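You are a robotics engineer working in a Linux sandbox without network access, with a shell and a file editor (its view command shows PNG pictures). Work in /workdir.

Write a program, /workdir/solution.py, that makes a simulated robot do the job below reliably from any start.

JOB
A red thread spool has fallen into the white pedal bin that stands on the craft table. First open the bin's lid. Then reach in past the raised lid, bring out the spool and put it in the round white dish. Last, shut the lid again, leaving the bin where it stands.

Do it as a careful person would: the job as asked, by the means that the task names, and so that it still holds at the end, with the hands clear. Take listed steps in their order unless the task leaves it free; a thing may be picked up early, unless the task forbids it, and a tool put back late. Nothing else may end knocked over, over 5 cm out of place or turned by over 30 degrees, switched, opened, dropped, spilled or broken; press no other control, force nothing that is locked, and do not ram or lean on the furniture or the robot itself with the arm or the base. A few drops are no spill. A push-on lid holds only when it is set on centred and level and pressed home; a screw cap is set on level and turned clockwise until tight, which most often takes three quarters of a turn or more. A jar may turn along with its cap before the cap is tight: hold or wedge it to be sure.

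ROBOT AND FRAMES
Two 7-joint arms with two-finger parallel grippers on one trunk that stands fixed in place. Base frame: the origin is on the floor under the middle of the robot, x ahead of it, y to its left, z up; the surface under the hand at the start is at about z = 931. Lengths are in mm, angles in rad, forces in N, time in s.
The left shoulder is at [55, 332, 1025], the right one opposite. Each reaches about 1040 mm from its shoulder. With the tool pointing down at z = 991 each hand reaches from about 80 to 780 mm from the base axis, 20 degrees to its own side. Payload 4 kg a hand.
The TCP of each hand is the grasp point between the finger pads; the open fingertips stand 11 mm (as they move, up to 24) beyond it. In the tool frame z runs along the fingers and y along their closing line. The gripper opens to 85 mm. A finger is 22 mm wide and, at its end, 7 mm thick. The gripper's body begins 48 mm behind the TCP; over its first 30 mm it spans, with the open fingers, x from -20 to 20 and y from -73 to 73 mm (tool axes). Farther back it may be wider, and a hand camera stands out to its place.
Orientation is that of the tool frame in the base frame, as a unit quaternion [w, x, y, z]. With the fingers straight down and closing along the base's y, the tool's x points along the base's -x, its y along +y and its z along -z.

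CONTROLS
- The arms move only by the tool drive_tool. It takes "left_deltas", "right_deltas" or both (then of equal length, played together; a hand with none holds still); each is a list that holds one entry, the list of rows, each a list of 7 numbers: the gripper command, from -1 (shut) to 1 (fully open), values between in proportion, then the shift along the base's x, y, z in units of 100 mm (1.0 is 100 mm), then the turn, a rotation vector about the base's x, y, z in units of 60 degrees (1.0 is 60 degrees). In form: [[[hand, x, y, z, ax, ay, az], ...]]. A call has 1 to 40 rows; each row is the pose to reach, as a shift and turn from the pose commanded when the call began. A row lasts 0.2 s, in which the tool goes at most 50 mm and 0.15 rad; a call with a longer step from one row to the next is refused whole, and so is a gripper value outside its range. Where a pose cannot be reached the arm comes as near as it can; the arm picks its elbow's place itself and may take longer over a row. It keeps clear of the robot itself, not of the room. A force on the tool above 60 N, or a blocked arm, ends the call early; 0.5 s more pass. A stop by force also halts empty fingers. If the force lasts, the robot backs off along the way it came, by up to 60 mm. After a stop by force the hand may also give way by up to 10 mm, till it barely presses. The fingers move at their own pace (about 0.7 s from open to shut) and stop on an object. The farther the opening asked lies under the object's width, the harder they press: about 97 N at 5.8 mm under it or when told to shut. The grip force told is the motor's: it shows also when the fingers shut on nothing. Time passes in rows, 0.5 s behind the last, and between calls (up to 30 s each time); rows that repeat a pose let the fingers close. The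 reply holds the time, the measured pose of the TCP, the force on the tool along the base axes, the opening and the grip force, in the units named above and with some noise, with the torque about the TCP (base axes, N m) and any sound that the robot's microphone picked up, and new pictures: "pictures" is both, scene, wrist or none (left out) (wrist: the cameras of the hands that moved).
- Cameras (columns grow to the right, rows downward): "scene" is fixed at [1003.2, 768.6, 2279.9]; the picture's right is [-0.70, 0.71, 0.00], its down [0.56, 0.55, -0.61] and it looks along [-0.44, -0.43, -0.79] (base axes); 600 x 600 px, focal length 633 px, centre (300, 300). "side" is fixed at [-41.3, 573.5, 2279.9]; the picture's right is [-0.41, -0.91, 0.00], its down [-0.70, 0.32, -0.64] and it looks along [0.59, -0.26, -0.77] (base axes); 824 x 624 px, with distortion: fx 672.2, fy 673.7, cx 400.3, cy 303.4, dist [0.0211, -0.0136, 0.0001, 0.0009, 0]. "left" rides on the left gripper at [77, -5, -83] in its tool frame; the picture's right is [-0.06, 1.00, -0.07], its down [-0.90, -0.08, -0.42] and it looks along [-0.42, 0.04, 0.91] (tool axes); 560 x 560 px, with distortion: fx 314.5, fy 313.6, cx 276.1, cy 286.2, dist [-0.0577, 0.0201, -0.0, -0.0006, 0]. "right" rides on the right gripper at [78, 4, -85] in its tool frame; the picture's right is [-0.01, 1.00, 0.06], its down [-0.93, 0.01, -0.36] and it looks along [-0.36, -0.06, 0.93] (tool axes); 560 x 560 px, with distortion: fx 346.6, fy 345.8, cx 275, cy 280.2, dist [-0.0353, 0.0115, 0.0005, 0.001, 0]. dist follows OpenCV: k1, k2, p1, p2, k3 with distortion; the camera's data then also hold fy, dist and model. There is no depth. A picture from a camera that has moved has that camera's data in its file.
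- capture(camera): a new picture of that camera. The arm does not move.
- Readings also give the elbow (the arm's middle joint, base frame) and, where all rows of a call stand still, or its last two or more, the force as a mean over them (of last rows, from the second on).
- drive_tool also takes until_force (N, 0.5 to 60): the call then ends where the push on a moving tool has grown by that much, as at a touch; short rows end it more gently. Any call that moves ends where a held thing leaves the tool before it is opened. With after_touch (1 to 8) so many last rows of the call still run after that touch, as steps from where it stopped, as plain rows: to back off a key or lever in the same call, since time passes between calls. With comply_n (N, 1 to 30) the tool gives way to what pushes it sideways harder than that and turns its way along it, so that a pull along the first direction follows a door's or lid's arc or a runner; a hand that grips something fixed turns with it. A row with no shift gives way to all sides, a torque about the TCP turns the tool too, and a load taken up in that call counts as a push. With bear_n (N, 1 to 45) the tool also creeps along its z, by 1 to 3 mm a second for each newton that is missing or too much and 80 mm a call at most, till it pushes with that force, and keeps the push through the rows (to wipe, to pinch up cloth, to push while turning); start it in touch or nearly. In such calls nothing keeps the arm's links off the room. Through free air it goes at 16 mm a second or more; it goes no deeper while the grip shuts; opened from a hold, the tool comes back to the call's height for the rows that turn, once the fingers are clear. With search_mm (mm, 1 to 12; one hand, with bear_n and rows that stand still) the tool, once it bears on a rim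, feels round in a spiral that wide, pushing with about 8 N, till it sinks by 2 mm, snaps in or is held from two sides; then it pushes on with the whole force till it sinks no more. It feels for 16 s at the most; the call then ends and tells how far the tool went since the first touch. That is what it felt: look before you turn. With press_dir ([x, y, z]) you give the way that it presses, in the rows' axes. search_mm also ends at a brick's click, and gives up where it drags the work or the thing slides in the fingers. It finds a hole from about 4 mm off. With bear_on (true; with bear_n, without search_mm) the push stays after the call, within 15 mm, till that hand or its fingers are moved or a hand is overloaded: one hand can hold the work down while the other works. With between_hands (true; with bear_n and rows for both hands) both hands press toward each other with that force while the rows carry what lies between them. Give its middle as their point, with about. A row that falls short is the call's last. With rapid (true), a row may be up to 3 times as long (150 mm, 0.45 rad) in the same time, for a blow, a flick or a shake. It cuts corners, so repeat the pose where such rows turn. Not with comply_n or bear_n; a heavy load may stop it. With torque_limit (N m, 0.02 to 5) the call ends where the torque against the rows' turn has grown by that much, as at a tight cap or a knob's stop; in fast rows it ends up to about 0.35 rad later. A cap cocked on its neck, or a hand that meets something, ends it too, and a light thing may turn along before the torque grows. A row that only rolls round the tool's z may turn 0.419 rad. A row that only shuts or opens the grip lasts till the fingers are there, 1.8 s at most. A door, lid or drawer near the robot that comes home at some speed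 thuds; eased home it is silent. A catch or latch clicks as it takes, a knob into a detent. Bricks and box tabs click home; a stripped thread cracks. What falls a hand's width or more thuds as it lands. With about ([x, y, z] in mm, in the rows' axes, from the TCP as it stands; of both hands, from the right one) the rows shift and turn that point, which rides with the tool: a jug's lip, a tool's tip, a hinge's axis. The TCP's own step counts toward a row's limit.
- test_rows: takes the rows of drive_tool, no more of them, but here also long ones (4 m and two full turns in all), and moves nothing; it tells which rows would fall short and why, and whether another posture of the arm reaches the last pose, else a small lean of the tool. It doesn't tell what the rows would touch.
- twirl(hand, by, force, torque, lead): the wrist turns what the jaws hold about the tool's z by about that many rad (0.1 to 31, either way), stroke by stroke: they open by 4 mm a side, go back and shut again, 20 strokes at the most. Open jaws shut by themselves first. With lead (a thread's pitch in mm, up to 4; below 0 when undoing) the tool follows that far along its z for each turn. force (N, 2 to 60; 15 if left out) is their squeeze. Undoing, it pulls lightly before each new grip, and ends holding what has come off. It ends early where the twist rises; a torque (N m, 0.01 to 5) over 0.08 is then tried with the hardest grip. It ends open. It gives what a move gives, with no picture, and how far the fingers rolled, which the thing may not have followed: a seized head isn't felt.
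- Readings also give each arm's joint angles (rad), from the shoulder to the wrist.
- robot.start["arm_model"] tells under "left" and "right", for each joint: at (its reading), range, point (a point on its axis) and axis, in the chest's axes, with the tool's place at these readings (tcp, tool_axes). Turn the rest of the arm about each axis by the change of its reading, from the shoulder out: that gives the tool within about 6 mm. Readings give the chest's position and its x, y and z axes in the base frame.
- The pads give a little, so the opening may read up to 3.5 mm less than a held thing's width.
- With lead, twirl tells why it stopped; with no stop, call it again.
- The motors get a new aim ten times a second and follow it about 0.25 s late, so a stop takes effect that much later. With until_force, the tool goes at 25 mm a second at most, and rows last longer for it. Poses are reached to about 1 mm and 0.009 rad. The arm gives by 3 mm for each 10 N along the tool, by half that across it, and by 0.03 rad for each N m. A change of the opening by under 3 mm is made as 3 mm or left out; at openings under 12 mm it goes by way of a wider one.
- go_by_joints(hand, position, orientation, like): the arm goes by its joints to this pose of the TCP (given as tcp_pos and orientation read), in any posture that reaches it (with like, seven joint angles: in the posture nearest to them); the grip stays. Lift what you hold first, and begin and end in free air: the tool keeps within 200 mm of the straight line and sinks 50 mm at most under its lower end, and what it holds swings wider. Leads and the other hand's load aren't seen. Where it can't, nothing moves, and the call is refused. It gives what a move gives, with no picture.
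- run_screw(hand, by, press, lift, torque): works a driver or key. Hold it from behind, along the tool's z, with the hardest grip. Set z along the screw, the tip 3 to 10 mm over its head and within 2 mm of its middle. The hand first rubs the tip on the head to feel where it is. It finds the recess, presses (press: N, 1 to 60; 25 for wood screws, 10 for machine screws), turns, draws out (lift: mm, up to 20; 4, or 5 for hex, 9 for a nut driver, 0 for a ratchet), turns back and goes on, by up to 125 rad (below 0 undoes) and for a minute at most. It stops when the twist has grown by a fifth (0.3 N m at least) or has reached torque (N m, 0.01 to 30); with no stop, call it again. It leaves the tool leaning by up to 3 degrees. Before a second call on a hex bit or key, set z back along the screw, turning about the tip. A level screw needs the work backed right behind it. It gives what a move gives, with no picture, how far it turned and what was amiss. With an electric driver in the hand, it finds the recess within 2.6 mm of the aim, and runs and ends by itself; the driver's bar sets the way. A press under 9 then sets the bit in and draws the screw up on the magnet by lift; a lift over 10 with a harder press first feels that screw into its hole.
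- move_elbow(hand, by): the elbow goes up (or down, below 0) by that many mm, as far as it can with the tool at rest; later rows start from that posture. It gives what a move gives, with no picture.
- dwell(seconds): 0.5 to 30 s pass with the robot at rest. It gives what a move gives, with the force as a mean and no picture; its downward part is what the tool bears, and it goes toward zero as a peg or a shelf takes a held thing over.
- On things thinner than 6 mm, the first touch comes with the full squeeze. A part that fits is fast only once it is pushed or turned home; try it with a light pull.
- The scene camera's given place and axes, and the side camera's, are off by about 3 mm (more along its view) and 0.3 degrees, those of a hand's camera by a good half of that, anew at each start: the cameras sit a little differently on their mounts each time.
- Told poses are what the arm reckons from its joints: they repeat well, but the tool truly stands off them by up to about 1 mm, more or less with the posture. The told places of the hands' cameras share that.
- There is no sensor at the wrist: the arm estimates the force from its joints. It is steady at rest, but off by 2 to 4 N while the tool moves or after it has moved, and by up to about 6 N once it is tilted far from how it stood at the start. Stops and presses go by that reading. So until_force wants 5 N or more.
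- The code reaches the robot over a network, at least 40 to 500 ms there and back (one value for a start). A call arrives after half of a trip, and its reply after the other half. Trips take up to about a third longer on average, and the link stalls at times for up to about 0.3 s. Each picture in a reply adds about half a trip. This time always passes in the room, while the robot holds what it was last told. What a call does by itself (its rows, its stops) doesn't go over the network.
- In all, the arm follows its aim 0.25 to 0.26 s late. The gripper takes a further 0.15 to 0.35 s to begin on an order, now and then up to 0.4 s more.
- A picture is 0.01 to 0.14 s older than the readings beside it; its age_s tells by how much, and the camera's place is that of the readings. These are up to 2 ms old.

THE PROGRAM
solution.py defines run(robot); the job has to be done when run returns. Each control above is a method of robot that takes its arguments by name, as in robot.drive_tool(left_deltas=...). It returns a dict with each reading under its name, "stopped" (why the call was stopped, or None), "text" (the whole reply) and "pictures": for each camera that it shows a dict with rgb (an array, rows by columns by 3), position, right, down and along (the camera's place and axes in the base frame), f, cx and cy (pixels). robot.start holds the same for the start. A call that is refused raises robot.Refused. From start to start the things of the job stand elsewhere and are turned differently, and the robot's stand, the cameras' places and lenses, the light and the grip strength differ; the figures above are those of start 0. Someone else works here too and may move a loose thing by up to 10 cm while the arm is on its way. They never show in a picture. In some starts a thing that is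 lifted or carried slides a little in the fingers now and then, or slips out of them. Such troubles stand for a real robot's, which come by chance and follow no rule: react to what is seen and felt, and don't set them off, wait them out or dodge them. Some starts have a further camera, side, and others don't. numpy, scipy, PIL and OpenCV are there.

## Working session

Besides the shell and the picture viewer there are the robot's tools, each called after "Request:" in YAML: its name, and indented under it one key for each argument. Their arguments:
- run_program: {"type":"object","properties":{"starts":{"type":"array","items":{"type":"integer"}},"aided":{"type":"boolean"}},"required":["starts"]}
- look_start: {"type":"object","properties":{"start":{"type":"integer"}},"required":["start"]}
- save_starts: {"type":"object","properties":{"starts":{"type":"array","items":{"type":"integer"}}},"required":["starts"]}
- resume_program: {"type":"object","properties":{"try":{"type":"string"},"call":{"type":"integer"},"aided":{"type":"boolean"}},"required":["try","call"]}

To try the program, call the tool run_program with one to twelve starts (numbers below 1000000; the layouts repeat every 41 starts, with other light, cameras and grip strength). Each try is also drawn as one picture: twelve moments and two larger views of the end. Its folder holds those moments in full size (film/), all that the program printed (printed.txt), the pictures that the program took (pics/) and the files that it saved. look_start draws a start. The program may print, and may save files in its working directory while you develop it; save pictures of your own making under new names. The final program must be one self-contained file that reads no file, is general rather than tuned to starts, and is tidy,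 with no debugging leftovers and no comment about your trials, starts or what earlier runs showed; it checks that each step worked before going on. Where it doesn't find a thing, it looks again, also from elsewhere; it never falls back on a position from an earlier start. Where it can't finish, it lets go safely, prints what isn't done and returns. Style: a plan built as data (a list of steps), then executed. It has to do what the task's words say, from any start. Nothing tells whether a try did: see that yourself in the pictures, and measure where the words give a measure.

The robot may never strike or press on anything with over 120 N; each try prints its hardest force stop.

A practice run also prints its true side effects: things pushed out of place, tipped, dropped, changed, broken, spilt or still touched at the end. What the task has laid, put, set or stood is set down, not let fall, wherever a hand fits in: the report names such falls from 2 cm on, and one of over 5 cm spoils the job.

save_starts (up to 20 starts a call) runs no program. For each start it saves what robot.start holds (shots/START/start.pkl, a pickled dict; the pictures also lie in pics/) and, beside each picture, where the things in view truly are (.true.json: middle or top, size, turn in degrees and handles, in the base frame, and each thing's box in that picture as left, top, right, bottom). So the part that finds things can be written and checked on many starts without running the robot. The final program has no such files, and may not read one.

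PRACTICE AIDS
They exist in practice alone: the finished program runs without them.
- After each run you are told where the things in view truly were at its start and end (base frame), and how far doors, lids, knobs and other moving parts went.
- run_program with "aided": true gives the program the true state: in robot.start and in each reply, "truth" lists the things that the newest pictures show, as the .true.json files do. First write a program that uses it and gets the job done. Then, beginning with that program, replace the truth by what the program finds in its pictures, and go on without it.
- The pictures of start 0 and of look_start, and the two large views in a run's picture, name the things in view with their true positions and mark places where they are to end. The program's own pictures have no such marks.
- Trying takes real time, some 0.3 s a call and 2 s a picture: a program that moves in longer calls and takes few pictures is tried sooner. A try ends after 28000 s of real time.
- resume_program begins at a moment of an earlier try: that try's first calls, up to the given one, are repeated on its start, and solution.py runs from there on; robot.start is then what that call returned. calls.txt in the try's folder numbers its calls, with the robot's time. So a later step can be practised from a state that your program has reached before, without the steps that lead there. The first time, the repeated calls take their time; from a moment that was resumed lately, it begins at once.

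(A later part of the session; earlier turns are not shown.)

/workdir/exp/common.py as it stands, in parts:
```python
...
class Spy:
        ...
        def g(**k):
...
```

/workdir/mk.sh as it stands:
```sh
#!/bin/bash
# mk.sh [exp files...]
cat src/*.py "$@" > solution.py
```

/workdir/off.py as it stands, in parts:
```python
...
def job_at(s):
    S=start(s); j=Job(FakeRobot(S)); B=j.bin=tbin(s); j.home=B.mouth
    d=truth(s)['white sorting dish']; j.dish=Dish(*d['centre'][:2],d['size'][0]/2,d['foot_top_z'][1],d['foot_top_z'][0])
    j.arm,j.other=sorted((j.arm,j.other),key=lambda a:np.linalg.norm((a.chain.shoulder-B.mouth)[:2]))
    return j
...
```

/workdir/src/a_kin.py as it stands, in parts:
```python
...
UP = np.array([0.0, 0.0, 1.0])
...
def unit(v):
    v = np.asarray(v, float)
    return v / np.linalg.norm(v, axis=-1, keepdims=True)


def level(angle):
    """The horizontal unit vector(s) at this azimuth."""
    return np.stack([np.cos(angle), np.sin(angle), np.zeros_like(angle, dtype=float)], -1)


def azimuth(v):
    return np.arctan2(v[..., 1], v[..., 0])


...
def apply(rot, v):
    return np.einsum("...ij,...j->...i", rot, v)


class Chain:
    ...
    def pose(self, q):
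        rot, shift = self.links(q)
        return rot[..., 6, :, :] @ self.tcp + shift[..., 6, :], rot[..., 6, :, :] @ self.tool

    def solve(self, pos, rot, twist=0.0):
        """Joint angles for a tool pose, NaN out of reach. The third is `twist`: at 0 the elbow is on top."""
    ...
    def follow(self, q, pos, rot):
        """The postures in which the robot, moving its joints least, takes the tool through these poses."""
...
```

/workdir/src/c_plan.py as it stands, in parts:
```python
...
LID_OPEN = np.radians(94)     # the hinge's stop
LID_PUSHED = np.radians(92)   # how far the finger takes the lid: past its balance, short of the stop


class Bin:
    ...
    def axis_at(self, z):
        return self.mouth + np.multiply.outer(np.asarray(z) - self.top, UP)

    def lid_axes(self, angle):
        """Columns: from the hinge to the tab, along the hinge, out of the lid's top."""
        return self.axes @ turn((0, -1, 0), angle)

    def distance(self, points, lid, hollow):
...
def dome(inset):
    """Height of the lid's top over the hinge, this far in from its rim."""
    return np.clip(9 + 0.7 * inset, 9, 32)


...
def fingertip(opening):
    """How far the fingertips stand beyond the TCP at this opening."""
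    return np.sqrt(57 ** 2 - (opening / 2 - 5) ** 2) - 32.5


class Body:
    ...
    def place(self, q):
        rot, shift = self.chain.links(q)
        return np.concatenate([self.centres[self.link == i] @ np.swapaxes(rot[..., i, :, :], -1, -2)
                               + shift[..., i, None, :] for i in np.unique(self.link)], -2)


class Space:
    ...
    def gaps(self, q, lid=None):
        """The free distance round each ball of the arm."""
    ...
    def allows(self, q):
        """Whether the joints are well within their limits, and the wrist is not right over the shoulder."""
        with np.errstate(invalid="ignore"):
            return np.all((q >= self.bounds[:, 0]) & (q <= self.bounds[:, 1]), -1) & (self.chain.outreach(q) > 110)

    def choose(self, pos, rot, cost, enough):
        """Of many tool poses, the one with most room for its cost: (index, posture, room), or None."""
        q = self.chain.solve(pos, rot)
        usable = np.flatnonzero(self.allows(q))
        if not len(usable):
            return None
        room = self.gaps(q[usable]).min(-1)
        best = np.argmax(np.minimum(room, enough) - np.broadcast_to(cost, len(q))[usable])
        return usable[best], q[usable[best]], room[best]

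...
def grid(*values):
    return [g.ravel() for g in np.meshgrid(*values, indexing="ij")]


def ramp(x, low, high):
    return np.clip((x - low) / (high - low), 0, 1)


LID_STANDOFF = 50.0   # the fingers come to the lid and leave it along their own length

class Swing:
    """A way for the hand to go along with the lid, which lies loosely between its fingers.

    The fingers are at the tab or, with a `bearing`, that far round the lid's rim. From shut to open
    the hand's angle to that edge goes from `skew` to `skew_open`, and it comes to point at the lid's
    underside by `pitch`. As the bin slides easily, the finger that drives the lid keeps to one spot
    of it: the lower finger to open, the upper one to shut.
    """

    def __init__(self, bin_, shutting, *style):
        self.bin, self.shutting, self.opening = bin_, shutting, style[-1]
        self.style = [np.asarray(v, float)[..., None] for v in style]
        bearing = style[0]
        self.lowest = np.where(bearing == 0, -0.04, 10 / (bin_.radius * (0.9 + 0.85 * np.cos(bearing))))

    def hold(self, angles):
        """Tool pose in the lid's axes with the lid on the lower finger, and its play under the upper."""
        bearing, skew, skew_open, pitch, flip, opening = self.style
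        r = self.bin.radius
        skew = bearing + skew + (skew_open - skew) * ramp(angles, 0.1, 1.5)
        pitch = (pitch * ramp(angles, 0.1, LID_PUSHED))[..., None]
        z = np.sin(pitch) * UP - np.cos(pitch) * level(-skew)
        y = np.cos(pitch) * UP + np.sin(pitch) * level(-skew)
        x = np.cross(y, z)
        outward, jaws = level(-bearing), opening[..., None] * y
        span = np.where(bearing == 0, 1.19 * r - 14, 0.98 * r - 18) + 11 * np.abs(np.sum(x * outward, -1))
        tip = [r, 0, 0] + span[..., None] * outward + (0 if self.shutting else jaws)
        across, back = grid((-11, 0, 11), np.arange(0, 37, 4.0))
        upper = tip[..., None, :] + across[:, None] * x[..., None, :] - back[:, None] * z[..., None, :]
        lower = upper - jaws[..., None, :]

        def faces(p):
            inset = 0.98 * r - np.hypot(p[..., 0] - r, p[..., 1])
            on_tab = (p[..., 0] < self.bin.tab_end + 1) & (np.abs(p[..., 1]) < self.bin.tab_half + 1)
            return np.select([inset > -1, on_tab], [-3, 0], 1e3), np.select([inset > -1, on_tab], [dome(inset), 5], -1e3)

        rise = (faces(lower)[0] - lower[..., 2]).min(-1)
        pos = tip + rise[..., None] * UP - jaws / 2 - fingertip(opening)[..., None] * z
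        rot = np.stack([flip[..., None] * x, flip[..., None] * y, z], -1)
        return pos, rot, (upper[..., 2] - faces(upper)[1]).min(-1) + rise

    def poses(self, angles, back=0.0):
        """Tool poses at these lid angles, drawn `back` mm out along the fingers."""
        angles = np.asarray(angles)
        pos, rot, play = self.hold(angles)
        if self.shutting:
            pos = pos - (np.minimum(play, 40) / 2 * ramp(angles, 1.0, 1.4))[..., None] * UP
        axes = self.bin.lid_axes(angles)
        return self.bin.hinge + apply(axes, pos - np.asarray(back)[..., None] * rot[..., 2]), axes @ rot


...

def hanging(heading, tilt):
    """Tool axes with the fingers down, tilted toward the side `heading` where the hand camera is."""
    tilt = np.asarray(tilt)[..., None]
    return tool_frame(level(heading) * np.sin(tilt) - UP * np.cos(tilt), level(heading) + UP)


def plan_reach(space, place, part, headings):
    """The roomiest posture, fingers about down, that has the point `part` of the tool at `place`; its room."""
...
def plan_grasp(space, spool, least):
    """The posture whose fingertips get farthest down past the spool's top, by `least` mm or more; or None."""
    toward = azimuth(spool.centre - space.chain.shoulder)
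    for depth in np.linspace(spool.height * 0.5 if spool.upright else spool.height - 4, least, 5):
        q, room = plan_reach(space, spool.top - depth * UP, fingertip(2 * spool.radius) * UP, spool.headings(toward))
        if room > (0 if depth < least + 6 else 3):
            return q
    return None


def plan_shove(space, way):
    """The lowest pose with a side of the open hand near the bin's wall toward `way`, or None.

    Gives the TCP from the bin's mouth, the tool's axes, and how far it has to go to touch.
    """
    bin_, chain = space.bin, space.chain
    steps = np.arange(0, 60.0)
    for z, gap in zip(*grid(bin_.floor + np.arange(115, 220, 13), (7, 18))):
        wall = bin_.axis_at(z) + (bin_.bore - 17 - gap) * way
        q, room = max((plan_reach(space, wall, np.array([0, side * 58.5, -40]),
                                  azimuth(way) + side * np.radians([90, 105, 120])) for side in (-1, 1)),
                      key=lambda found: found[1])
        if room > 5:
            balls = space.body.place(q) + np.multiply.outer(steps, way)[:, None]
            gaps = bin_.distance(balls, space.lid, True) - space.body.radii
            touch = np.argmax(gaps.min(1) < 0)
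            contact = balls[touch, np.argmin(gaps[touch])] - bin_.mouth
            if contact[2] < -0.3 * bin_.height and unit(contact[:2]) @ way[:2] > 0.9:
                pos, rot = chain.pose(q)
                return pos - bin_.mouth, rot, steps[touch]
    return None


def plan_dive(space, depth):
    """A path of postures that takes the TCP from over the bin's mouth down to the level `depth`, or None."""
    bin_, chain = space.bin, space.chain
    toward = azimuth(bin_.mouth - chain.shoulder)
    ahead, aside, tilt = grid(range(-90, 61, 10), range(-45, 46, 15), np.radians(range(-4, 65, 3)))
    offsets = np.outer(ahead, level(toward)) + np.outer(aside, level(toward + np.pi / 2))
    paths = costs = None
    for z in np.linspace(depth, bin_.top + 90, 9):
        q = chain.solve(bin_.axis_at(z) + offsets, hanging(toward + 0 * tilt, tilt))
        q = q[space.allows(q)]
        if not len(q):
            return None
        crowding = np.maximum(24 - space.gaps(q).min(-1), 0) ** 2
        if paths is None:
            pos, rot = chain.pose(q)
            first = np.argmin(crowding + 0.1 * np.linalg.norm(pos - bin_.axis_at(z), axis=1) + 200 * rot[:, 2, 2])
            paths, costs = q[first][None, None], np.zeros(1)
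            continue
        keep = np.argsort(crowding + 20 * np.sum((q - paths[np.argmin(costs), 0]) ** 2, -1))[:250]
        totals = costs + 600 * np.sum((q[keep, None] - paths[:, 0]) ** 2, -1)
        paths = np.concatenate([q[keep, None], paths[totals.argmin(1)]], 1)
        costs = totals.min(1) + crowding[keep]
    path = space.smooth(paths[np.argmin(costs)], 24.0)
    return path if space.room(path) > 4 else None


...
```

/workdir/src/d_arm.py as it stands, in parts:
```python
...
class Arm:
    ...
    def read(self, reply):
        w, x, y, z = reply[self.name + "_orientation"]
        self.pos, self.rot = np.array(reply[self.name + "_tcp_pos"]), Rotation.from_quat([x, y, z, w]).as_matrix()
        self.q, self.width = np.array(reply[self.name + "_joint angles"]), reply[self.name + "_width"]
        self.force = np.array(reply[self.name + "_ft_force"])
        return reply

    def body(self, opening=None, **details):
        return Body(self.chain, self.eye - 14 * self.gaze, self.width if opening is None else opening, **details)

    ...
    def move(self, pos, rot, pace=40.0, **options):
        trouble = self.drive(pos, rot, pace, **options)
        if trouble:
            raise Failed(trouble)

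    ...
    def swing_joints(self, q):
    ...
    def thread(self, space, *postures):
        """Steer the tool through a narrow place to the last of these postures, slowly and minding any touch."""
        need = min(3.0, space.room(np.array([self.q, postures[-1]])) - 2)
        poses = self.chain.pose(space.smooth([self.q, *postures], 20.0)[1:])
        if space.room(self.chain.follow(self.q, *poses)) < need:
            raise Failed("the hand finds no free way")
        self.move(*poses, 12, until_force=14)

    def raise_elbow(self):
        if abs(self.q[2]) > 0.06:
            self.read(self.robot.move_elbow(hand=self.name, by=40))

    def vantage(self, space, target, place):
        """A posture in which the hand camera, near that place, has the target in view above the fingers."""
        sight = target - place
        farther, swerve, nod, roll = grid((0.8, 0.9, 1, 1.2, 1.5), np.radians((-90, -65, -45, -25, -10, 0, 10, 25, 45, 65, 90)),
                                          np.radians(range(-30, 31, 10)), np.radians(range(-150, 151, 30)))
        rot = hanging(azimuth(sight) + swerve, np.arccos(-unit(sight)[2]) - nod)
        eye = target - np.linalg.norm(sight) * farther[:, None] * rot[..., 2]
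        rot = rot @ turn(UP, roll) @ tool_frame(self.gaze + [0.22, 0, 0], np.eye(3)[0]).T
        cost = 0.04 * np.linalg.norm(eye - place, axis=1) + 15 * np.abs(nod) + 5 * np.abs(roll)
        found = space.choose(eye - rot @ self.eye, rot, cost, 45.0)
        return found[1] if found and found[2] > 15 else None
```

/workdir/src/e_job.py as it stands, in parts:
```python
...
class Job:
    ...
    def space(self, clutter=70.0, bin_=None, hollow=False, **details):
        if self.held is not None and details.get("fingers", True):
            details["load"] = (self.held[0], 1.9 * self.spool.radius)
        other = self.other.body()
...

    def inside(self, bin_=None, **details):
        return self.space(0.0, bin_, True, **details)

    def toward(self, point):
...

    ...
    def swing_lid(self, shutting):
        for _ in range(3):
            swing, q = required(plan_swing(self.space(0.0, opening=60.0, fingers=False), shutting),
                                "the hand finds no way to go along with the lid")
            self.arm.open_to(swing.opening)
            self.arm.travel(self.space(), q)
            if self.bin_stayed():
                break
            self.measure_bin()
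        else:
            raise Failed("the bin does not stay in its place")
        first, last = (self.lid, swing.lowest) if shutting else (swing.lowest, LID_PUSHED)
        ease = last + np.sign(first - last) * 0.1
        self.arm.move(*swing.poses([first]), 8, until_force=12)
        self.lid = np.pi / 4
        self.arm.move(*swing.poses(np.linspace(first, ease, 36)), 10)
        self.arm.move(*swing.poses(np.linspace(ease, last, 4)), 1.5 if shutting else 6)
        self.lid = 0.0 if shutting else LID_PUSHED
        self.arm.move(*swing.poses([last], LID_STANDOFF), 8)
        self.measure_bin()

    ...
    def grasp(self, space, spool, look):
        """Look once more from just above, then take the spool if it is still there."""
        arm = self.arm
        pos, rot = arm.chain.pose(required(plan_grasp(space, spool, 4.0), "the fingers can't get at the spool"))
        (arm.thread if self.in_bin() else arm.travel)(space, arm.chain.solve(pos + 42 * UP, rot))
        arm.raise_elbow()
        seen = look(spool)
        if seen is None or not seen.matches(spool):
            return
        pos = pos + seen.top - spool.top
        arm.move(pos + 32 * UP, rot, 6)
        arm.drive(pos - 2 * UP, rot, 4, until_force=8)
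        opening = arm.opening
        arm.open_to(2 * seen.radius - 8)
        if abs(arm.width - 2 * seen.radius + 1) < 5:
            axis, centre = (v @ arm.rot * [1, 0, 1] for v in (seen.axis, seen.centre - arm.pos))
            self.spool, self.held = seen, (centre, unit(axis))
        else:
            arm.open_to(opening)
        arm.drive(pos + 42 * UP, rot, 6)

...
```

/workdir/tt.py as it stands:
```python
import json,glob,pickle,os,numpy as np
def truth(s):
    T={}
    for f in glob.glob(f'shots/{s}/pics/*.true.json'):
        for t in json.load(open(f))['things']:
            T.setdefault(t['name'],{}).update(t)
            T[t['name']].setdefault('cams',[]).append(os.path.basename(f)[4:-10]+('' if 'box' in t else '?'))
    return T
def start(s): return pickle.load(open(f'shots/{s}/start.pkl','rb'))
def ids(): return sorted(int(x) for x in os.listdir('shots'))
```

```bash
cd /workdir && python3 - <<'E'
p=open('src/c_plan.py').read()
a=p.index('class Swing:'); b=p.index('def hanging(')
p=p[:a]+'''class Swing:
    """A way for the hand to go along with the lid, whose tab lies loosely between its fingers.

    From shut to open the hand's angle to the lid's edge goes from `skew` to `skew_open`, and it comes
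    to point at the lid's underside by `pitch`. As the bin slides easily, the finger that bears the lid
    keeps to one spot of it. Only above the angle `steep`, where the lid weighs little on it, may the
    hand move round the rim, by `bearing`: the tab of the upright lid is often out of reach.
    """

    def __init__(self, bin_, shutting, *style):
        self.bin, self.shutting, self.opening = bin_, shutting, style[-1]
        self.style = [np.asarray(v, float)[..., None] for v in style]

    def hold(self, angles):
        """Tool pose in the lid's axes with the lid on the lower finger, and its play under the upper."""
        bearing, skew, skew_open, pitch, steep, flip, opening = self.style
        r = self.bin.radius
        bearing = bearing * ramp(angles, steep, 1.55)
        skew = bearing + skew + (skew_open - skew) * ramp(angles, 0.1, 1.5)
        pitch = (pitch * ramp(angles, 0.1, LID_PUSHED))[..., None]
        z = np.sin(pitch) * UP - np.cos(pitch) * level(-skew)
        y = np.cos(pitch) * UP + np.sin(pitch) * level(-skew)
        x = np.cross(y, z)
        outward, jaws = level(-bearing), opening[..., None] * y
        span = 1.19 * r - 14 - (0.21 * r + 4) * ramp(np.abs(bearing), 0, 0.2) + 11 * np.abs(np.sum(x * outward, -1))
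        tip = [r, 0, 0] + span[..., None] * outward + (0 if self.shutting else jaws)
        across, back = grid((-11, 0, 11), np.arange(0, 37, 4.0))
        upper = tip[..., None, :] + across[:, None] * x[..., None, :] - back[:, None] * z[..., None, :]
        lower = upper - jaws[..., None, :]

        def faces(p):
            inset = 0.98 * r - np.hypot(p[..., 0] - r, p[..., 1])
            on_tab = (p[..., 0] < self.bin.tab_end + 1) & (np.abs(p[..., 1]) < self.bin.tab_half + 1)
            return np.select([inset > -1, on_tab], [-3, 0], 1e3), np.select([inset > -1, on_tab], [dome(inset), 5], -1e3)

        rise = (faces(lower)[0] - lower[..., 2]).min(-1)
        pos = tip + rise[..., None] * UP - jaws / 2 - fingertip(opening)[..., None] * z
        rot = np.stack([flip[..., None] * x, flip[..., None] * y, z], -1)
        return pos, rot, (upper[..., 2] - faces(upper)[1]).min(-1) + rise

    def poses(self, angles, back=0.0):
        """Tool poses at these lid angles, drawn `back` mm out along the fingers."""
        angles = np.asarray(angles)
        pos, rot, play = self.hold(angles)
        if self.shutting:
            pos = pos - (np.minimum(play, 40) / 2 * ramp(angles, 1.0, 1.4))[..., None] * UP
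        axes = self.bin.lid_axes(angles)
        return self.bin.hinge + apply(axes, pos - np.asarray(back)[..., None] * rot[..., 2]), axes @ rot


def plan_swing(space, shutting):
    """The best way for this arm to take the lid through its arc, and the posture to begin in."""
    bin_, chain, lid = space.bin, space.chain, space.lid if shutting else LID_PUSHED
    if shutting:
        ends = np.radians(grid((-100, -80, -60, -40, 0, 40, 60, 80, 100), range(-90, 91, 15), range(0, 49, 8), (25, 42, 58))).T
        ends = ends[np.where(ends[:, 0] == 0, ends[:, 3] > 1, np.abs(ends[:, 1]) < 0.8)]
        openings = np.arange(28, 85, 4.0)
        play = Swing(bin_, True, ends[:, :1], 0, *ends.T[1:, :, None], 1, openings).hold(np.array([lid]))[2][..., 0]
        ends = np.column_stack([ends, openings[np.argmin(np.abs(play - 26), 1)]])[play.max(1) > 16]
    else:
        ends = np.column_stack(grid(0, np.radians(range(-105, 106, 15)), np.radians(range(0, 113, 14)), 1, 45))
    skew, flip, twist, end = grid(np.radians(range(-90, 91, 10)), (-1, 1), (-0.5, 0, 0.5), range(len(ends)))
    styles = np.column_stack([ends[end, 0], skew, ends[end, 1:4], flip, ends[end, 4]])
    share = np.r_[0, np.linspace(0, 1, 20), 1][::-1 if shutting else 1]
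    back = np.r_[LID_STANDOFF, np.zeros(20), LID_STANDOFF]
    angles = LID_LEFT + (lid - LID_LEFT) * share
    usable = slice(None)
    for part in (share == 1, share == 0, slice(None)):
        styles, twist = styles[usable], twist[usable]
        swing = Swing(bin_, shutting, *styles.T)
        q = chain.solve(*swing.poses(angles[part], back[part]), twist[:, None])
        usable = space.allows(q).all(-1)
    strides = np.abs(np.diff(q, axis=1))
    usable &= (swing.hold(angles)[2].min(-1) > 8) & (strides.max((1, 2)) < 0.6)
    cost = ((20 if shutting else 5) * styles[:, 3] ** 2 + 20 * (styles[:, 0] != 0) + 6 * np.abs(styles[:, 0])
            - 20 * styles[:, 4] + 3 * np.abs(styles[:, 1] - styles[:, 2]) + 6 * np.abs(twist)
            + 2 * strides.max(-1).sum(-1) + 8 * strides[..., 0].sum(-1))
    best = [i for i in np.argsort(cost) if usable[i]][:500]
    if not best:
        return None
    styles, cost = styles[best], cost[best]
    q = chain.follow(q[best, 0], *Swing(bin_, shutting, *styles.T).poses(angles, back))
    room, slack = space.room(q, np.maximum(angles, 0)), chain.slack(q).min(-1)
    cost += (10 * np.abs(q[..., 2]).max(-1) - np.minimum(room, 20) - 40 * np.minimum(slack, 0.35)
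             - 15 * np.minimum(q[..., 5].min(-1), 0.8))
    return next(((Swing(bin_, shutting, *styles[i]), q[i, 0]) for i in np.argsort(cost)
                 if room[i] > 6 and slack[i] > 0.08), None)


'''+p[b:]
p=p.replace('''LID_PUSHED = np.radians(92)   # how far the finger takes the lid: past its balance, short of the stop
''','''LID_PUSHED = np.radians(92)   # how far the finger takes the lid: past its balance, short of the stop
LID_LEFT = np.radians(-2.3)   # where on the arc the lower finger is well clear of the shut lid's tab
''')
p=p.replace('''            if contact[2] < -0.3 * bin_.height and unit(contact[:2]) @ way[:2] > 0.9:
''','''            if (contact[2] < -0.3 * bin_.height and unit(contact[:2]) @ way[:2] > 0.9
                    and gaps[touch, space.body.link < 6].min() > 12):
''')
p=p.replace("if room > (0 if depth < least + 6 else 3):","if room > (1.5 if depth < least + 6 else 4):")
open('src/c_plan.py','w').write(p)
e=open('src/e_job.py').read()
e=e.replace("(self.lid, swing.lowest) if shutting else (swing.lowest, LID_PUSHED)","(self.lid, LID_LEFT) if shutting else (LID_LEFT, LID_PUSHED)")
e=e.replace("np.linspace(first, ease, 36)","np.linspace(first, ease, 60)")
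e=e.replace("        arm.raise_elbow()\n","")
open('src/e_job.py','w').write(e)
d=open('src/d_arm.py').read()
a=d.index('    def raise_elbow'); b=d.index('    def vantage')
d=d[:a]+'''    def right_elbow(self, space):
        """Bring the elbow back on top where steering the tool has swung it aside."""
        q = self.chain.solve(*self.aim)
        if abs(self.chain.upper * np.sin(self.q[1]) * np.sin(self.q[2])) > 28 and space.room(np.linspace(self.q, q, 9)) > 3:
            self.swing_joints(q)

'''+d[b:]
d=d.replace("        self.move(*poses, 12, until_force=14)\n","        self.move(*poses, 12, until_force=14)\n        self.right_elbow(space)\n")
open('src/d_arm.py','w').write(d)
E
cat > t1.py <<'E'
from off import *
import sys
for s in map(int,sys.argv[1:]):
    j=job_at(s); out=[]
    for lid in 91,94:
        j.lid=np.radians(lid); t=time.time()
        r=plan_swing(j.space(0.0,opening=60.0,fingers=False),True)
        out.append(r and [int(round(np.degrees(x[0]))) for x in r[0].style[:5]]+[int(r[0].opening)])
    print(s,*out,round(time.time()-t,1))
E
(python3 t1.py $(seq 0 14) > /tmp/a.txt 2>&1 & python3 t1.py $(seq 15 29) > /tmp/b.txt 2>&1; wait); cat /tmp/a.txt /tmp/b.txt
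```

```text
0 [40, 70, 45, 24, 58, 56] [40, 70, 45, 24, 58, 56] 2.7
1 [0, 10, 60, 40, 58, 72] [40, 10, 30, 24, 58, 56] 3.0
2 [0, 50, 60, 24, 58, 48] [0, 50, 60, 32, 58, 60] 3.1
3 [0, 60, 75, 40, 58, 68] [0, 60, 75, 40, 58, 68] 2.9
4 [0, 50, 90, 24, 58, 48] [0, 50, 90, 24, 58, 48] 2.9
5 [0, 10, 15, 40, 58, 60] [0, 10, 0, 48, 58, 72] 2.9
6 [0, 30, 30, 40, 58, 60] [0, 30, 30, 48, 58, 76] 3.0
7 [0, 50, 60, 24, 58, 48] [0, 50, 60, 24, 58, 48] 3.6
8 [0, 30, 45, 40, 58, 64] [0, 30, 45, 48, 58, 80] 3.2
9 [0, -60, -60, 32, 58, 60] [0, -60, -75, 32, 58, 60] 4.3
10 [0, 40, 60, 24, 58, 48] [0, 40, 60, 24, 58, 48] 3.2
11 [0, 40, 75, 24, 58, 48] [0, 40, 75, 24, 58, 48] 3.2
12 [0, 50, 45, 16, 58, 36] [0, 50, 45, 24, 58, 48] 3.0
13 [80, 40, 45, 48, 25, 84] [80, 40, 45, 48, 25, 84] 1.3
14 [0, 50, 75, 40, 58, 68] [0, 50, 75, 40, 58, 68] 4.0
15 [0, 10, 15, 48, 58, 72] [0, 20, 30, 48, 58, 76] 2.6
16 [60, 60, 45, 24, 58, 56] [60, 60, 45, 24, 58, 56] 1.4
17 [0, 20, 60, 32, 58, 60] [0, 20, 60, 32, 58, 60] 3.5
18 [60, 70, 45, 32, 25, 60] [60, 50, 45, 40, 58, 72] 2.5
19 [0, 20, 75, 32, 58, 60] [0, 10, 90, 24, 58, 48] 3.5
20 [60, 70, 45, 16, 42, 52] [60, 70, 45, 16, 42, 52] 2.4
21 [0, 20, 90, 24, 58, 48] [0, 20, 90, 32, 58, 60] 2.2
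22 [-60, -60, -45, 32, 25, 60] [-80, -60, -45, 32, 42, 60] 2.8
23 [60, 10, 15, 16, 58, 52] [40, -10, 30, 16, 58, 52] 2.9
24 [60, 60, 45, 32, 25, 60] [60, 60, 45, 32, 25, 60] 2.2
25 [0, 10, 45, 24, 58, 44] [0, 10, 45, 32, 58, 56] 3.1
26 [60, 70, 45, 24, 42, 56] [60, 70, 45, 24, 42, 56] 2.2
27 [0, 10, 15, 40, 58, 60] [0, 10, 30, 32, 58, 52] 3.1
28 [0, 0, 0, 48, 58, 72] [0, 0, 15, 48, 58, 72] 3.7
29 [0, 30, 30, 32, 58, 52] [0, 20, 30, 32, 58, 52] 2.7
```

```bash
cd /workdir
./mk.sh exp/common.py exp/e7.py; grep -c "steep" solution.py
```

```text
3
```

Request:
run_program:
  starts: [18,26,54,63,65,16,20,21,23,8]
  aided: true

```text
start 18: the program ran to its end; ended at 164 s after 71 calls; force stops 0; side effects: none; picture: runs/024_start18/film.png
truly, at the start (base frame, mm): pedal bin lid middle [711.0, -112.0, 1222.0], turned to -0.0 degrees (shut 0.0, open 94.0); white sorting dish middle [844.0, -397.0, 873.0], turned -133.0 degrees; pedal middle [586.0, -191.0, 895.0], turned to 0.0 degrees (shut 0.0, open 6.0); pedal bin middle [712.0, -112.0, 1029.0], turned -58.0 degrees
truly, at the end (base frame, mm): pedal bin lid middle [711.0, -113.0, 1222.0], turned to -0.0 degrees (shut 0.0, open 94.0); thread spool middle [843.0, -397.0, 880.0], turned -140.0 degrees; white sorting dish middle [844.0, -397.0, 873.0], turned -133.0 degrees; pedal middle [586.0, -191.0, 895.0], turned to 0.0 degrees (shut 0.0, open 6.0); pedal bin middle [712.0, -112.0, 1029.0], turned -58.0 degrees
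truly, parts that move: pedal bin lid turns from 0 (shut) to 94 (open) degrees: -0 at the start, -0 to 94 on the way, -0 at the end; pedal turns from 0 (shut) to 6 (open) degrees: 0 at the start, 0 to 0.4 on the way, 0 at the end
held [-0.7   0.   29.16] 25.2 bin [0.17 0.77]
dish moved [0. 0. 0.]

start 26: the program ran to its end; ended at 239 s after 97 calls; force stops 0; side effects: none; picture: runs/024_start26/film.png
truly, at the start (base frame, mm): pedal bin lid middle [531.0, 562.0, 1396.0], turned to -0.0 degrees (shut 0.0, open 94.0); white sorting dish middle [930.0, 149.0, 1029.0], turned -140.0 degrees; hello stamp middle [546.0, -388.0, 1021.0], turned -98.0 degrees; brown powdered gift tag middle [557.0, -451.0, 1008.0], turned -93.0 degrees; thanks stamp middle [611.0, -383.0, 1021.0], turned -91.0 degrees; grey powdered gift tag middle [557.0, -507.0, 1008.0], turned -97.0 degrees; black ink pad lid middle [714.0, -380.0, 1025.0], turned -106.0 degrees; black ink pad middle [714.0, -380.0, 1018.0], turned -106.0 degrees; pedal middle [447.0, 440.0, 1049.0], turned to -0.0 degrees (shut 0.0, open 6.0); watercolour card middle [699.0, -491.0, 1008.0], turned -95.0 degrees; pedal bin middle [532.0, 563.0, 1192.0], turned -34.0 degrees; clear piercing ruler middle [721.0, -181.0, 1012.0], turned -169.0 degrees; foam-taped card layer middle [721.0, -170.0, 1009.0], turned -98.0 degrees
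truly, at the end (base frame, mm): pedal bin lid middle [540.0, 558.0, 1396.0], turned to -0.0 degrees (shut 0.0, open 94.0); thread spool middle [933.0, 160.0, 1030.0], turned -99.0 degrees; white sorting dish middle [944.0, 147.0, 1029.0], turned -140.0 degrees; pedal middle [453.0, 437.0, 1049.0], turned to -0.0 degrees (shut 0.0, open 6.0); pedal bin middle [540.0, 559.0, 1192.0], turned -35.0 degrees
truly, parts that move: pedal bin lid turns from 0 (shut) to 94 (open) degrees: -0 at the start, -0 to 94 on the way, -0 at the end; pedal turns from 0 (shut) to 6 (open) degrees: -0 at the start, -0 to -0 on the way, -0 at the end
held [ 0.06 -0.   36.22] 31.5 bin [-111.23  -62.85]
dish moved [14. -2.  0.]

start 54: the program ran to its end; ended at 230 s after 100 calls; force stops 0; side effects: none; picture: runs/024_start54/film.png
truly, at the start (base frame, mm): pedal bin lid middle [437.0, 692.0, 1378.0], turned to -0.0 degrees (shut 0.0, open 94.0); white sorting dish middle [752.0, 497.0, 1017.0], turned 123.0 degrees; pedal middle [334.0, 577.0, 1038.0], turned to -0.0 degrees (shut 0.0, open 6.0); pedal bin middle [438.0, 693.0, 1178.0], turned -42.0 degrees; hello stamp middle [637.0, -224.0, 1010.0], turned -88.0 degrees; brown powdered gift tag middle [658.0, -283.0, 997.0], turned -83.0 degrees; grey powdered gift tag middle [669.0, -336.0, 997.0], turned -87.0 degrees; thanks stamp middle [699.0, -207.0, 1010.0], turned -81.0 degrees
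truly, at the end (base frame, mm): pedal bin lid middle [442.0, 690.0, 1378.0], turned to -0.0 degrees (shut 0.0, open 94.0); thread spool middle [763.0, 502.0, 1025.0], turned -122.0 degrees; white sorting dish middle [752.0, 497.0, 1017.0], turned 123.0 degrees; pedal middle [341.0, 572.0, 1038.0], turned to -0.0 degrees (shut 0.0, open 6.0); pedal bin middle [443.0, 691.0, 1178.0], turned -41.0 degrees
truly, parts that move: pedal bin lid turns from 0 (shut) to 94 (open) degrees: -0 at the start, -0 to 94 on the way, -0 at the end; pedal turns from 0 (shut) to 6 (open) degrees: -0 at the start, -0 to -0 on the way, -0 at the end
held [-0.36 -0.   34.5 ] 29.2 bin [-43.11 -39.17]
dish moved [0. 0. 0.]

start 63: the program ran to its end; ended at 241 s after 98 calls; force stops 0; side effects: none; picture: runs/024_start63/film.png
truly, at the start (base frame, mm): pedal bin lid middle [698.0, -200.0, 1302.0], turned to -0.0 degrees (shut 0.0, open 94.0); white sorting dish middle [704.0, -761.0, 925.0], turned -105.0 degrees; pedal middle [548.0, -183.0, 949.0], turned to 0.0 degrees (shut 0.0, open 6.0); pedal bin middle [699.0, -200.0, 1094.0], turned -96.0 degrees
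truly, at the end (base frame, mm): pedal bin lid middle [702.0, -197.0, 1302.0], turned to -0.0 degrees (shut 0.0, open 94.0); thread spool middle [711.0, -767.0, 933.0], turned 158.0 degrees; white sorting dish middle [704.0, -761.0, 925.0], turned -105.0 degrees; pedal middle [551.0, -184.0, 949.0], turned to 0.0 degrees (shut 0.0, open 6.0); pedal bin middle [703.0, -197.0, 1094.0], turned -95.0 degrees
truly, parts that move: pedal bin lid turns from 0 (shut) to 94 (open) degrees: -0 at the start, -0 to 94 on the way, -0 at the end; pedal turns from 0 (shut) to 6 (open) degrees: 0 at the start, 0 to 0.3 on the way, 0 at the end
held [ 0.01 -0.   35.3 ] 26.9 bin [-108.1   -18.91]
dish moved [0. 0. 0.]

start 65: the program ran to its end; ended at 152 s after 66 calls; force stops 0; side effects: bin was pushed out of place; picture: runs/024_start65/film.png
truly, at the start (base frame, mm): pedal bin lid middle [525.0, 640.0, 1363.0], turned to -0.0 degrees (shut 0.0, open 94.0); white sorting dish middle [917.0, 242.0, 991.0], turned 158.0 degrees; hello stamp middle [552.0, -296.0, 985.0], turned -97.0 degrees; brown powdered gift tag middle [564.0, -358.0, 972.0], turned -92.0 degrees; grey powdered gift tag middle [565.0, -412.0, 972.0], turned -96.0 degrees; thanks stamp middle [616.0, -290.0, 985.0], turned -90.0 degrees; pedal middle [427.0, 508.0, 1014.0], turned to -0.0 degrees (shut 0.0, open 6.0); pedal bin middle [526.0, 641.0, 1157.0], turned -37.0 degrees; watercolour card middle [704.0, -395.0, 972.0], turned -94.0 degrees; black ink pad lid middle [717.0, -285.0, 989.0], turned -105.0 degrees; black ink pad middle [717.0, -285.0, 982.0], turned -105.0 degrees; embossing heat tool middle [665.0, -605.0, 996.0], turned 176.0 degrees
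truly, at the end (base frame, mm): pedal bin lid middle [555.0, 727.0, 1486.0], turned to 94.0 degrees (shut 0.0, open 94.0); thread spool middle [901.0, 241.0, 991.0], turned -88.0 degrees; white sorting dish middle [916.0, 242.0, 991.0], turned 158.0 degrees; pedal bin middle [458.0, 595.0, 1157.0], turned -36.0 degrees; pedal middle [360.0, 462.0, 1014.0], turned to -0.0 degrees (shut 0.0, open 6.0); black fine-liner pen middle [700.0, 804.0, 977.0], turned -122.0 degrees; fine-liner cap middle [750.0, 772.0, 978.0], turned -122.0 degrees
truly, parts that move: pedal bin lid turns from 0 (shut) to 94 (open) degrees: -0 at the start, -0 to 94 on the way, 94 at the end; pedal turns from 0 (shut) to 6 (open) degrees: -0 at the start, -0 to -0 on the way, -0 at the end
held [ 0.39  0.   35.  ] 27.5 bin [-68.56 -45.2 ]
FAILED restore_bin Failed("the bin can't be slid")
dish moved [-1.  0.  0.]

start 16: the program ran to its end; ended at 194 s after 76 calls; force stops 0; side effects: none; picture: runs/024_start16/film.png
truly, at the start (base frame, mm): pedal bin lid middle [380.0, 656.0, 1332.0], turned to -0.0 degrees (shut 0.0, open 94.0); white sorting dish middle [832.0, 361.0, 956.0], turned -80.0 degrees; pedal bin middle [380.0, 657.0, 1125.0], turned -23.0 degrees; pedal middle [317.0, 510.0, 980.0], turned to -0.0 degrees (shut 0.0, open 6.0); hello stamp middle [557.0, -241.0, 951.0], turned -88.0 degrees; brown powdered gift tag middle [578.0, -300.0, 938.0], turned -83.0 degrees; grey powdered gift tag middle [587.0, -353.0, 938.0], turned -87.0 degrees; thanks stamp middle [619.0, -225.0, 951.0], turned -81.0 degrees; watercolour card middle [721.0, -314.0, 938.0], turned -85.0 degrees; heat tool switch middle [695.0, -530.0, 984.0], turned to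 -12.0 degrees (shut -12.0, open 12.0); black ink pad lid middle [717.0, -205.0, 953.0], turned -96.0 degrees; black ink pad middle [717.0, -205.0, 947.0], turned -96.0 degrees; black fine-liner pen middle [470.0, 905.0, 943.0], turned -106.0 degrees; embossing heat tool middle [715.0, -528.0, 962.0], turned -175.0 degrees
truly, at the end (base frame, mm): pedal bin lid middle [381.0, 657.0, 1332.0], turned to -0.0 degrees (shut 0.0, open 94.0); thread spool middle [849.0, 363.0, 964.0], turned -91.0 degrees; white sorting dish middle [833.0, 361.0, 956.0], turned -80.0 degrees; pedal middle [317.0, 511.0, 980.0], turned to -0.0 degrees (shut 0.0, open 6.0); pedal bin middle [382.0, 658.0, 1125.0], turned -24.0 degrees
truly, parts that move: pedal bin lid turns from 0 (shut) to 94 (open) degrees: -0 at the start, -0 to 94 on the way, -0 at the end; pedal turns from 0 (shut) to 6 (open) degrees: -0 at the start, -0 to -0 on the way, -0 at the end; heat tool switch turns from -12 (shut) to 12 (open) degrees: -12 at the start, -12 to -12 on the way, -12 at the end
held [ 0.34  0.   21.67] 26.8 bin [0.47 0.27]
dish moved [1. 0. 0.]

start 20: the program ran to its end; ended at 192 s after 78 calls; force stops 0; side effects: none; picture: runs/024_start20/film.png
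truly, at the start (base frame, mm): pedal bin lid middle [560.0, 486.0, 1324.0], turned to -0.0 degrees (shut 0.0, open 94.0); white sorting dish middle [813.0, 266.0, 948.0], turned 46.0 degrees; hello stamp middle [584.0, -427.0, 943.0], turned -98.0 degrees; brown powdered gift tag middle [595.0, -488.0, 930.0], turned -93.0 degrees; thanks stamp middle [647.0, -422.0, 943.0], turned -91.0 degrees; grey powdered gift tag middle [596.0, -542.0, 930.0], turned -97.0 degrees; black ink pad lid middle [746.0, -418.0, 946.0], turned -106.0 degrees; pedal middle [445.0, 369.0, 972.0], turned to 0.0 degrees (shut 0.0, open 6.0); black ink pad middle [746.0, -418.0, 939.0], turned -106.0 degrees; pedal bin middle [560.0, 487.0, 1117.0], turned -44.0 degrees; clear piercing ruler middle [751.0, -227.0, 934.0], turned -169.0 degrees; foam-taped card layer middle [750.0, -216.0, 932.0], turned -98.0 degrees
truly, at the end (base frame, mm): pedal bin lid middle [560.0, 486.0, 1324.0], turned to -0.0 degrees (shut 0.0, open 94.0); thread spool middle [827.0, 267.0, 956.0], turned -161.0 degrees; white sorting dish middle [813.0, 266.0, 948.0], turned 46.0 degrees; pedal middle [445.0, 369.0, 972.0], turned to 0.0 degrees (shut 0.0, open 6.0); pedal bin middle [561.0, 487.0, 1117.0], turned -44.0 degrees
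truly, parts that move: pedal bin lid turns from 0 (shut) to 94 (open) degrees: -0 at the start, -0 to 94 on the way, -0 at the end; pedal turns from 0 (shut) to 6 (open) degrees: 0 at the start, 0 to 0.2 on the way, 0 at the end
held [ 0.68  0.   33.71] 26.6 bin [-0.03 -0.41]
dish moved [0. 0. 0.]

start 21: the program ran to its end; ended at 242 s after 93 calls; force stops 0; side effects: none; picture: runs/024_start21/film.png
truly, at the start (base frame, mm): pedal bin lid middle [517.0, 510.0, 1378.0], turned to -0.0 degrees (shut 0.0, open 94.0); white sorting dish middle [902.0, 181.0, 990.0], turned 18.0 degrees; hello stamp middle [610.0, -385.0, 984.0], turned -94.0 degrees; brown powdered gift tag middle [624.0, -445.0, 971.0], turned -89.0 degrees; thanks stamp middle [672.0, -375.0, 984.0], turned -87.0 degrees; grey powdered gift tag middle [628.0, -497.0, 971.0], turned -93.0 degrees; pedal bin middle [517.0, 511.0, 1165.0], turned -14.0 degrees; black ink pad lid middle [770.0, -365.0, 989.0], turned -102.0 degrees; black ink pad middle [770.0, -365.0, 982.0], turned -102.0 degrees; pedal middle [481.0, 361.0, 1015.0], turned to -0.0 degrees (shut 0.0, open 6.0); watercolour card middle [763.0, -473.0, 972.0], turned -91.0 degrees; clear piercing ruler middle [763.0, -175.0, 976.0], turned -165.0 degrees
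truly, at the end (base frame, mm): pedal bin lid middle [518.0, 512.0, 1378.0], turned to -0.0 degrees (shut 0.0, open 94.0); thread spool middle [887.0, 180.0, 991.0], turned -87.0 degrees; white sorting dish middle [903.0, 181.0, 990.0], turned 18.0 degrees; pedal middle [486.0, 363.0, 1015.0], turned to -0.0 degrees (shut 0.0, open 6.0); pedal bin middle [518.0, 513.0, 1165.0], turned -12.0 degrees
truly, parts that move: pedal bin lid turns from 0 (shut) to 94 (open) degrees: -0 at the start, -0 to 94 on the way, -0 at the end; pedal turns from 0 (shut) to 6 (open) degrees: -0 at the start, -0 to -0 on the way, -0 at the end
held [ 1.76 -0.   38.68] 27.3 bin [-124.42  -49.32]
dish moved [1. 0. 0.]

start 23: the program ran to its end; ended at 173 s after 80 calls; force stops 0; side effects: none; picture: runs/024_start23/film.png
truly, at the start (base frame, mm): pedal bin lid middle [564.0, 371.0, 1197.0], turned to -0.0 degrees (shut 0.0, open 94.0); white sorting dish middle [893.0, 165.0, 871.0], turned -177.0 degrees; pedal middle [443.0, 263.0, 889.0], turned to -0.0 degrees (shut 0.0, open 6.0); pedal bin middle [565.0, 372.0, 1016.0], turned -48.0 degrees; hello stamp middle [620.0, -546.0, 865.0], turned -96.0 degrees
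truly, at the end (base frame, mm): pedal bin lid middle [565.0, 371.0, 1197.0], turned to -0.0 degrees (shut 0.0, open 94.0); thread spool middle [880.0, 171.0, 872.0], turned 90.0 degrees; white sorting dish middle [892.0, 165.0, 871.0], turned -177.0 degrees; pedal middle [443.0, 263.0, 889.0], turned to 0.0 degrees (shut 0.0, open 6.0); pedal bin middle [565.0, 372.0, 1016.0], turned -48.0 degrees
truly, parts that move: pedal bin lid turns from 0 (shut) to 94 (open) degrees: -0 at the start, -0 to 91.1 on the way, -0 at the end; pedal turns from 0 (shut) to 6 (open) degrees: -0 at the start, -0 to -0 on the way, 0 at the end
held [ 0.08  0.   21.4 ] 28.1 bin [ 0.37 -0.13]
dish moved [-1.  0.  0.]

start 8: the program ran to its end; ended at 154 s after 67 calls; force stops 0; side effects: none; picture: runs/024_start8/film.png
truly, at the start (base frame, mm): pedal bin lid middle [598.0, 364.0, 1227.0], turned to -0.0 degrees (shut 0.0, open 94.0); white sorting dish middle [843.0, 150.0, 874.0], turned -93.0 degrees; pedal middle [518.0, 241.0, 897.0], turned to 0.0 degrees (shut 0.0, open 6.0); pedal bin middle [598.0, 364.0, 1033.0], turned -33.0 degrees; hello stamp middle [621.0, -468.0, 869.0], turned -98.0 degrees; brown powdered gift tag middle [630.0, -523.0, 858.0], turned -93.0 degrees; thanks stamp middle [678.0, -464.0, 869.0], turned -91.0 degrees; grey powdered gift tag middle [631.0, -570.0, 858.0], turned -97.0 degrees
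truly, at the end (base frame, mm): pedal bin lid middle [598.0, 364.0, 1227.0], turned to -0.0 degrees (shut 0.0, open 94.0); thread spool middle [857.0, 150.0, 881.0], turned -103.0 degrees; white sorting dish middle [843.0, 150.0, 874.0], turned -93.0 degrees; pedal middle [518.0, 241.0, 897.0], turned to 0.0 degrees (shut 0.0, open 6.0); pedal bin middle [598.0, 364.0, 1033.0], turned -33.0 degrees
truly, parts that move: pedal bin lid turns from 0 (shut) to 94 (open) degrees: -0 at the start, -0 to 94 on the way, -0 at the end; pedal turns from 0 (shut) to 6 (open) degrees: 0 at the start, 0 to 0.3 on the way, 0 at the end
held [ 0.13 -0.   22.93] 23.9 bin [0.16 0.35]
dish moved [0. 0. 0.]
```

```bash
cd /workdir && grep -h "heard\|blocked" runs/024_*/log.txt | cut -c1-200; cat > t1.py <<'E'
from off import *
j=job_at(24); j.lid=LID_OPEN
way=unit(np.array([68.56,45.2,0])); space=j.inside(opening=85.)
bin_, chain = space.bin, space.chain
steps = np.arange(0, 60.0)
for z, gap in zip(*grid(bin_.floor + np.arange(115, 220, 13), (7, 18))):
    wall = bin_.axis_at(z) + (bin_.bore - 17 - gap) * way
    q, room = max((plan_reach(space, wall, np.array([0, side * 58.5, -40]), azimuth(way) + side * np.radians([90, 105, 120])) for side in (-1, 1)), key=lambda found: found[1])
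    balls = space.body.place(q) + np.multiply.outer(steps, way)[:, None]
    gaps = bin_.distance(balls, space.lid, True) - space.body.radii
    touch = np.argmax(gaps.min(1) < 0)
    contact = balls[touch, np.argmin(gaps[touch])] - bin_.mouth
    print(round(z-bin_.floor),gap,round(room,1),touch,contact,round(unit(contact[:2]) @ way[:2],2),gaps[touch, space.body.link < 6].min().round(1),chain.pose(q)[1][:,2])
E
python3 t1.py
```

```text
115 7 -14.5 0 [-111.29  -71.46   24.55] -1.0 -14.5 [ 0.14  0.1  -0.99]
115 18 -11.3 0 [-104.99  -67.55   27.48] -1.0 -11.3 [ 0.13  0.09 -0.99]
128 7 -6.3 0 [-108.13  -65.2    32.68] -1.0 -6.3 [ 0.26  0.02 -0.96]
128 18 -3.4 0 [-108.07  -69.6    35.62] -1.0 -3.4 [ 0.14  0.1  -0.99]
141 7 1.6 7 [  93.06   61.13 -204.39] 1.0 1.0 [ 0.16  0.18 -0.97]
141 18 4.6 18 [  93.05   61.1  -204.43] 1.0 3.0 [ 0.11  0.23 -0.97]
154 7 7.1 8 [  93.66   61.34 -191.37] 1.0 5.1 [ 0.28 -0.04 -0.96]
154 18 12.4 18 [  93.06   61.1  -191.42] 1.0 10.5 [ 0.12  0.23 -0.96]
167 7 7.2 8 [  93.52   61.46 -178.45] 1.0 5.7 [ 0.13  0.09 -0.99]
167 18 15.1 19 [  93.58   61.37 -178.41] 1.0 9.5 [ 0.2  -0.02 -0.98]
180 7 7.2 8 [  93.59   61.35 -165.38] 1.0 4.2 [ 0.21 -0.06 -0.98]
180 18 15.0 19 [  93.65   61.29 -165.34] 1.0 8.4 [ 0.26 -0.12 -0.96]
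193 7 7.2 8 [  93.59   61.34 -152.38] 1.0 5.2 [ 0.21 -0.06 -0.98]
193 18 16.9 18 [  93.01   61.13 -152.48] 1.0 9.4 [-0.02  0.3  -0.95]
206 7 7.2 8 [  93.59   61.34 -139.38] 1.0 5.1 [ 0.21 -0.06 -0.98]
206 18 18.2 19 [  93.64   61.28 -139.33] 1.0 11.2 [ 0.27 -0.13 -0.95]
219 7 7.2 8 [  93.59   61.33 -126.38] 1.0 7.6 [ 0.23 -0.07 -0.97]
219 18 17.9 19 [  93.64   61.27 -126.33] 1.0 7.8 [ 0.27 -0.13 -0.95]
```

```bash
cd /workdir && python3 - <<'E'
p=open('src/c_plan.py').read()
p=p.replace('''        room = self.gaps(q[usable]).min(-1)
        best = np.argmax(np.minimum(room, enough) - np.broadcast_to(cost, len(q))[usable])
''','''        gaps = self.gaps(q[usable])
        room, elbowroom = gaps.min(-1), gaps[:, self.body.link < 6].min(-1)
        best = np.argmax(np.minimum(room, enough) + 0.4 * np.minimum(elbowroom, 22) - np.broadcast_to(cost, len(q))[usable])
''')
a=p.index('def plan_shove'); b=p.index('def plan_dive')
p=p[:a]+'''def plan_shove(space, way):
    """A low pose with a side of the open hand near the bin's wall toward `way`, or None.

    Gives the TCP from the bin's mouth, the tool's axes, and how far it has to go to touch.
    """
    bin_, steps, found, merit = space.bin, np.arange(0, 60.0), None, -np.inf
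    for z in np.arange(bin_.floor + 115, bin_.top - 0.3 * bin_.height, 10):
        wall = bin_.axis_at(z) + (bin_.bore - 31) * way
        for side in (-1, 1):
            q, room = plan_reach(space, wall, np.array([0, side * 58.5, -40]), azimuth(way) + side * np.radians([90, 105, 120]))
            if room < 2:
                continue
            balls = space.body.place(q) + np.multiply.outer(steps, way)[:, None]
            gaps = bin_.distance(balls, space.lid, True) - space.body.radii
            touch = np.argmax(gaps.min(1) < 0)
            square = unit((balls[touch, np.argmin(gaps[touch])] - bin_.mouth)[:2]) @ way[:2]
            worth = min(gaps[touch, space.body.link < 6].min(), 15) + min(room, 7) + 100 * square - 0.2 * z
            if worth > merit:
                pos, rot = space.chain.pose(q)
                found, merit = (pos - bin_.mouth, rot, steps[touch]), worth
    return found


'''+p[b:]
open('src/c_plan.py','w').write(p)
E
cat > t1.py <<'E'
from off import *
for s in (4,13,21,22,24,26,0,20,18,12,9):
    j=job_at(s); j.lid=LID_OPEN; out=[]; t=time.time()
    for a in (0,0.3,1.57,np.pi):
        way=level(j.toward(j.bin.mouth)+a); space=j.inside(opening=85.); r=plan_shove(space,way)
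        if r:
            q=space.chain.solve(j.bin.mouth+r[0]+r[2]*way,r[1]); g=space.gaps(q)
            out.append((round(r[0][2]),int(r[2]),int(g[space.body.link<6].min()),int(np.argmin(g))))
        else: out.append(None)
    print(s,out,round(time.time()-t,1))
E
python3 t1.py
```

```text
4 [(-215, 14, 11, 38), (-217, 14, 14, 38), (-230, 15, 15, 45), (-249, 13, 16, 37)] 0.4
13 [(-230, 15, 13, 45), (-230, 15, 11, 45), (-242, 15, 16, 45), (-256, 15, 14, 45)] 0.6
21 [(-236, 14, 14, 38), (-244, 14, 10, 45), (-255, 15, 17, 38), (-250, 15, 21, 45)] 0.8
22 [(-236, 15, 7, 38), (-234, 15, 7, 38), (-242, 14, 13, 45), (-249, 14, 21, 44)] 0.5
24 [(-226, 14, 10, 38), (-229, 14, 12, 38), (-249, 14, 17, 38), (-255, 15, 16, 45)] 0.6
26 [(-223, 14, 13, 38), (-225, 14, 14, 38), (-247, 14, 15, 38), (-251, 14, 15, 44)] 0.5
0 [(-271, 15, 10, 45), (-269, 15, 10, 45), (-276, 14, 13, 38), (-266, 14, 18, 38)] 0.8
20 [(-266, 14, 11, 38), (-265, 14, 12, 38), (-273, 15, 14, 38), (-263, 15, 20, 45)] 0.9
18 [(-244, 14, 8, 45), (-238, 14, 9, 45), (-247, 14, 20, 45), (-249, 15, 26, 38)] 0.5
12 [(-223, 15, 62, 45), (-223, 15, 52, 45), (-223, 15, 23, 45), (-223, 14, 64, 38)] 0.8
9 [(-202, 15, 47, 38), (-202, 15, 54, 38), (-202, 14, 80, 38), (-202, 14, 83, 45)] 0.7
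```

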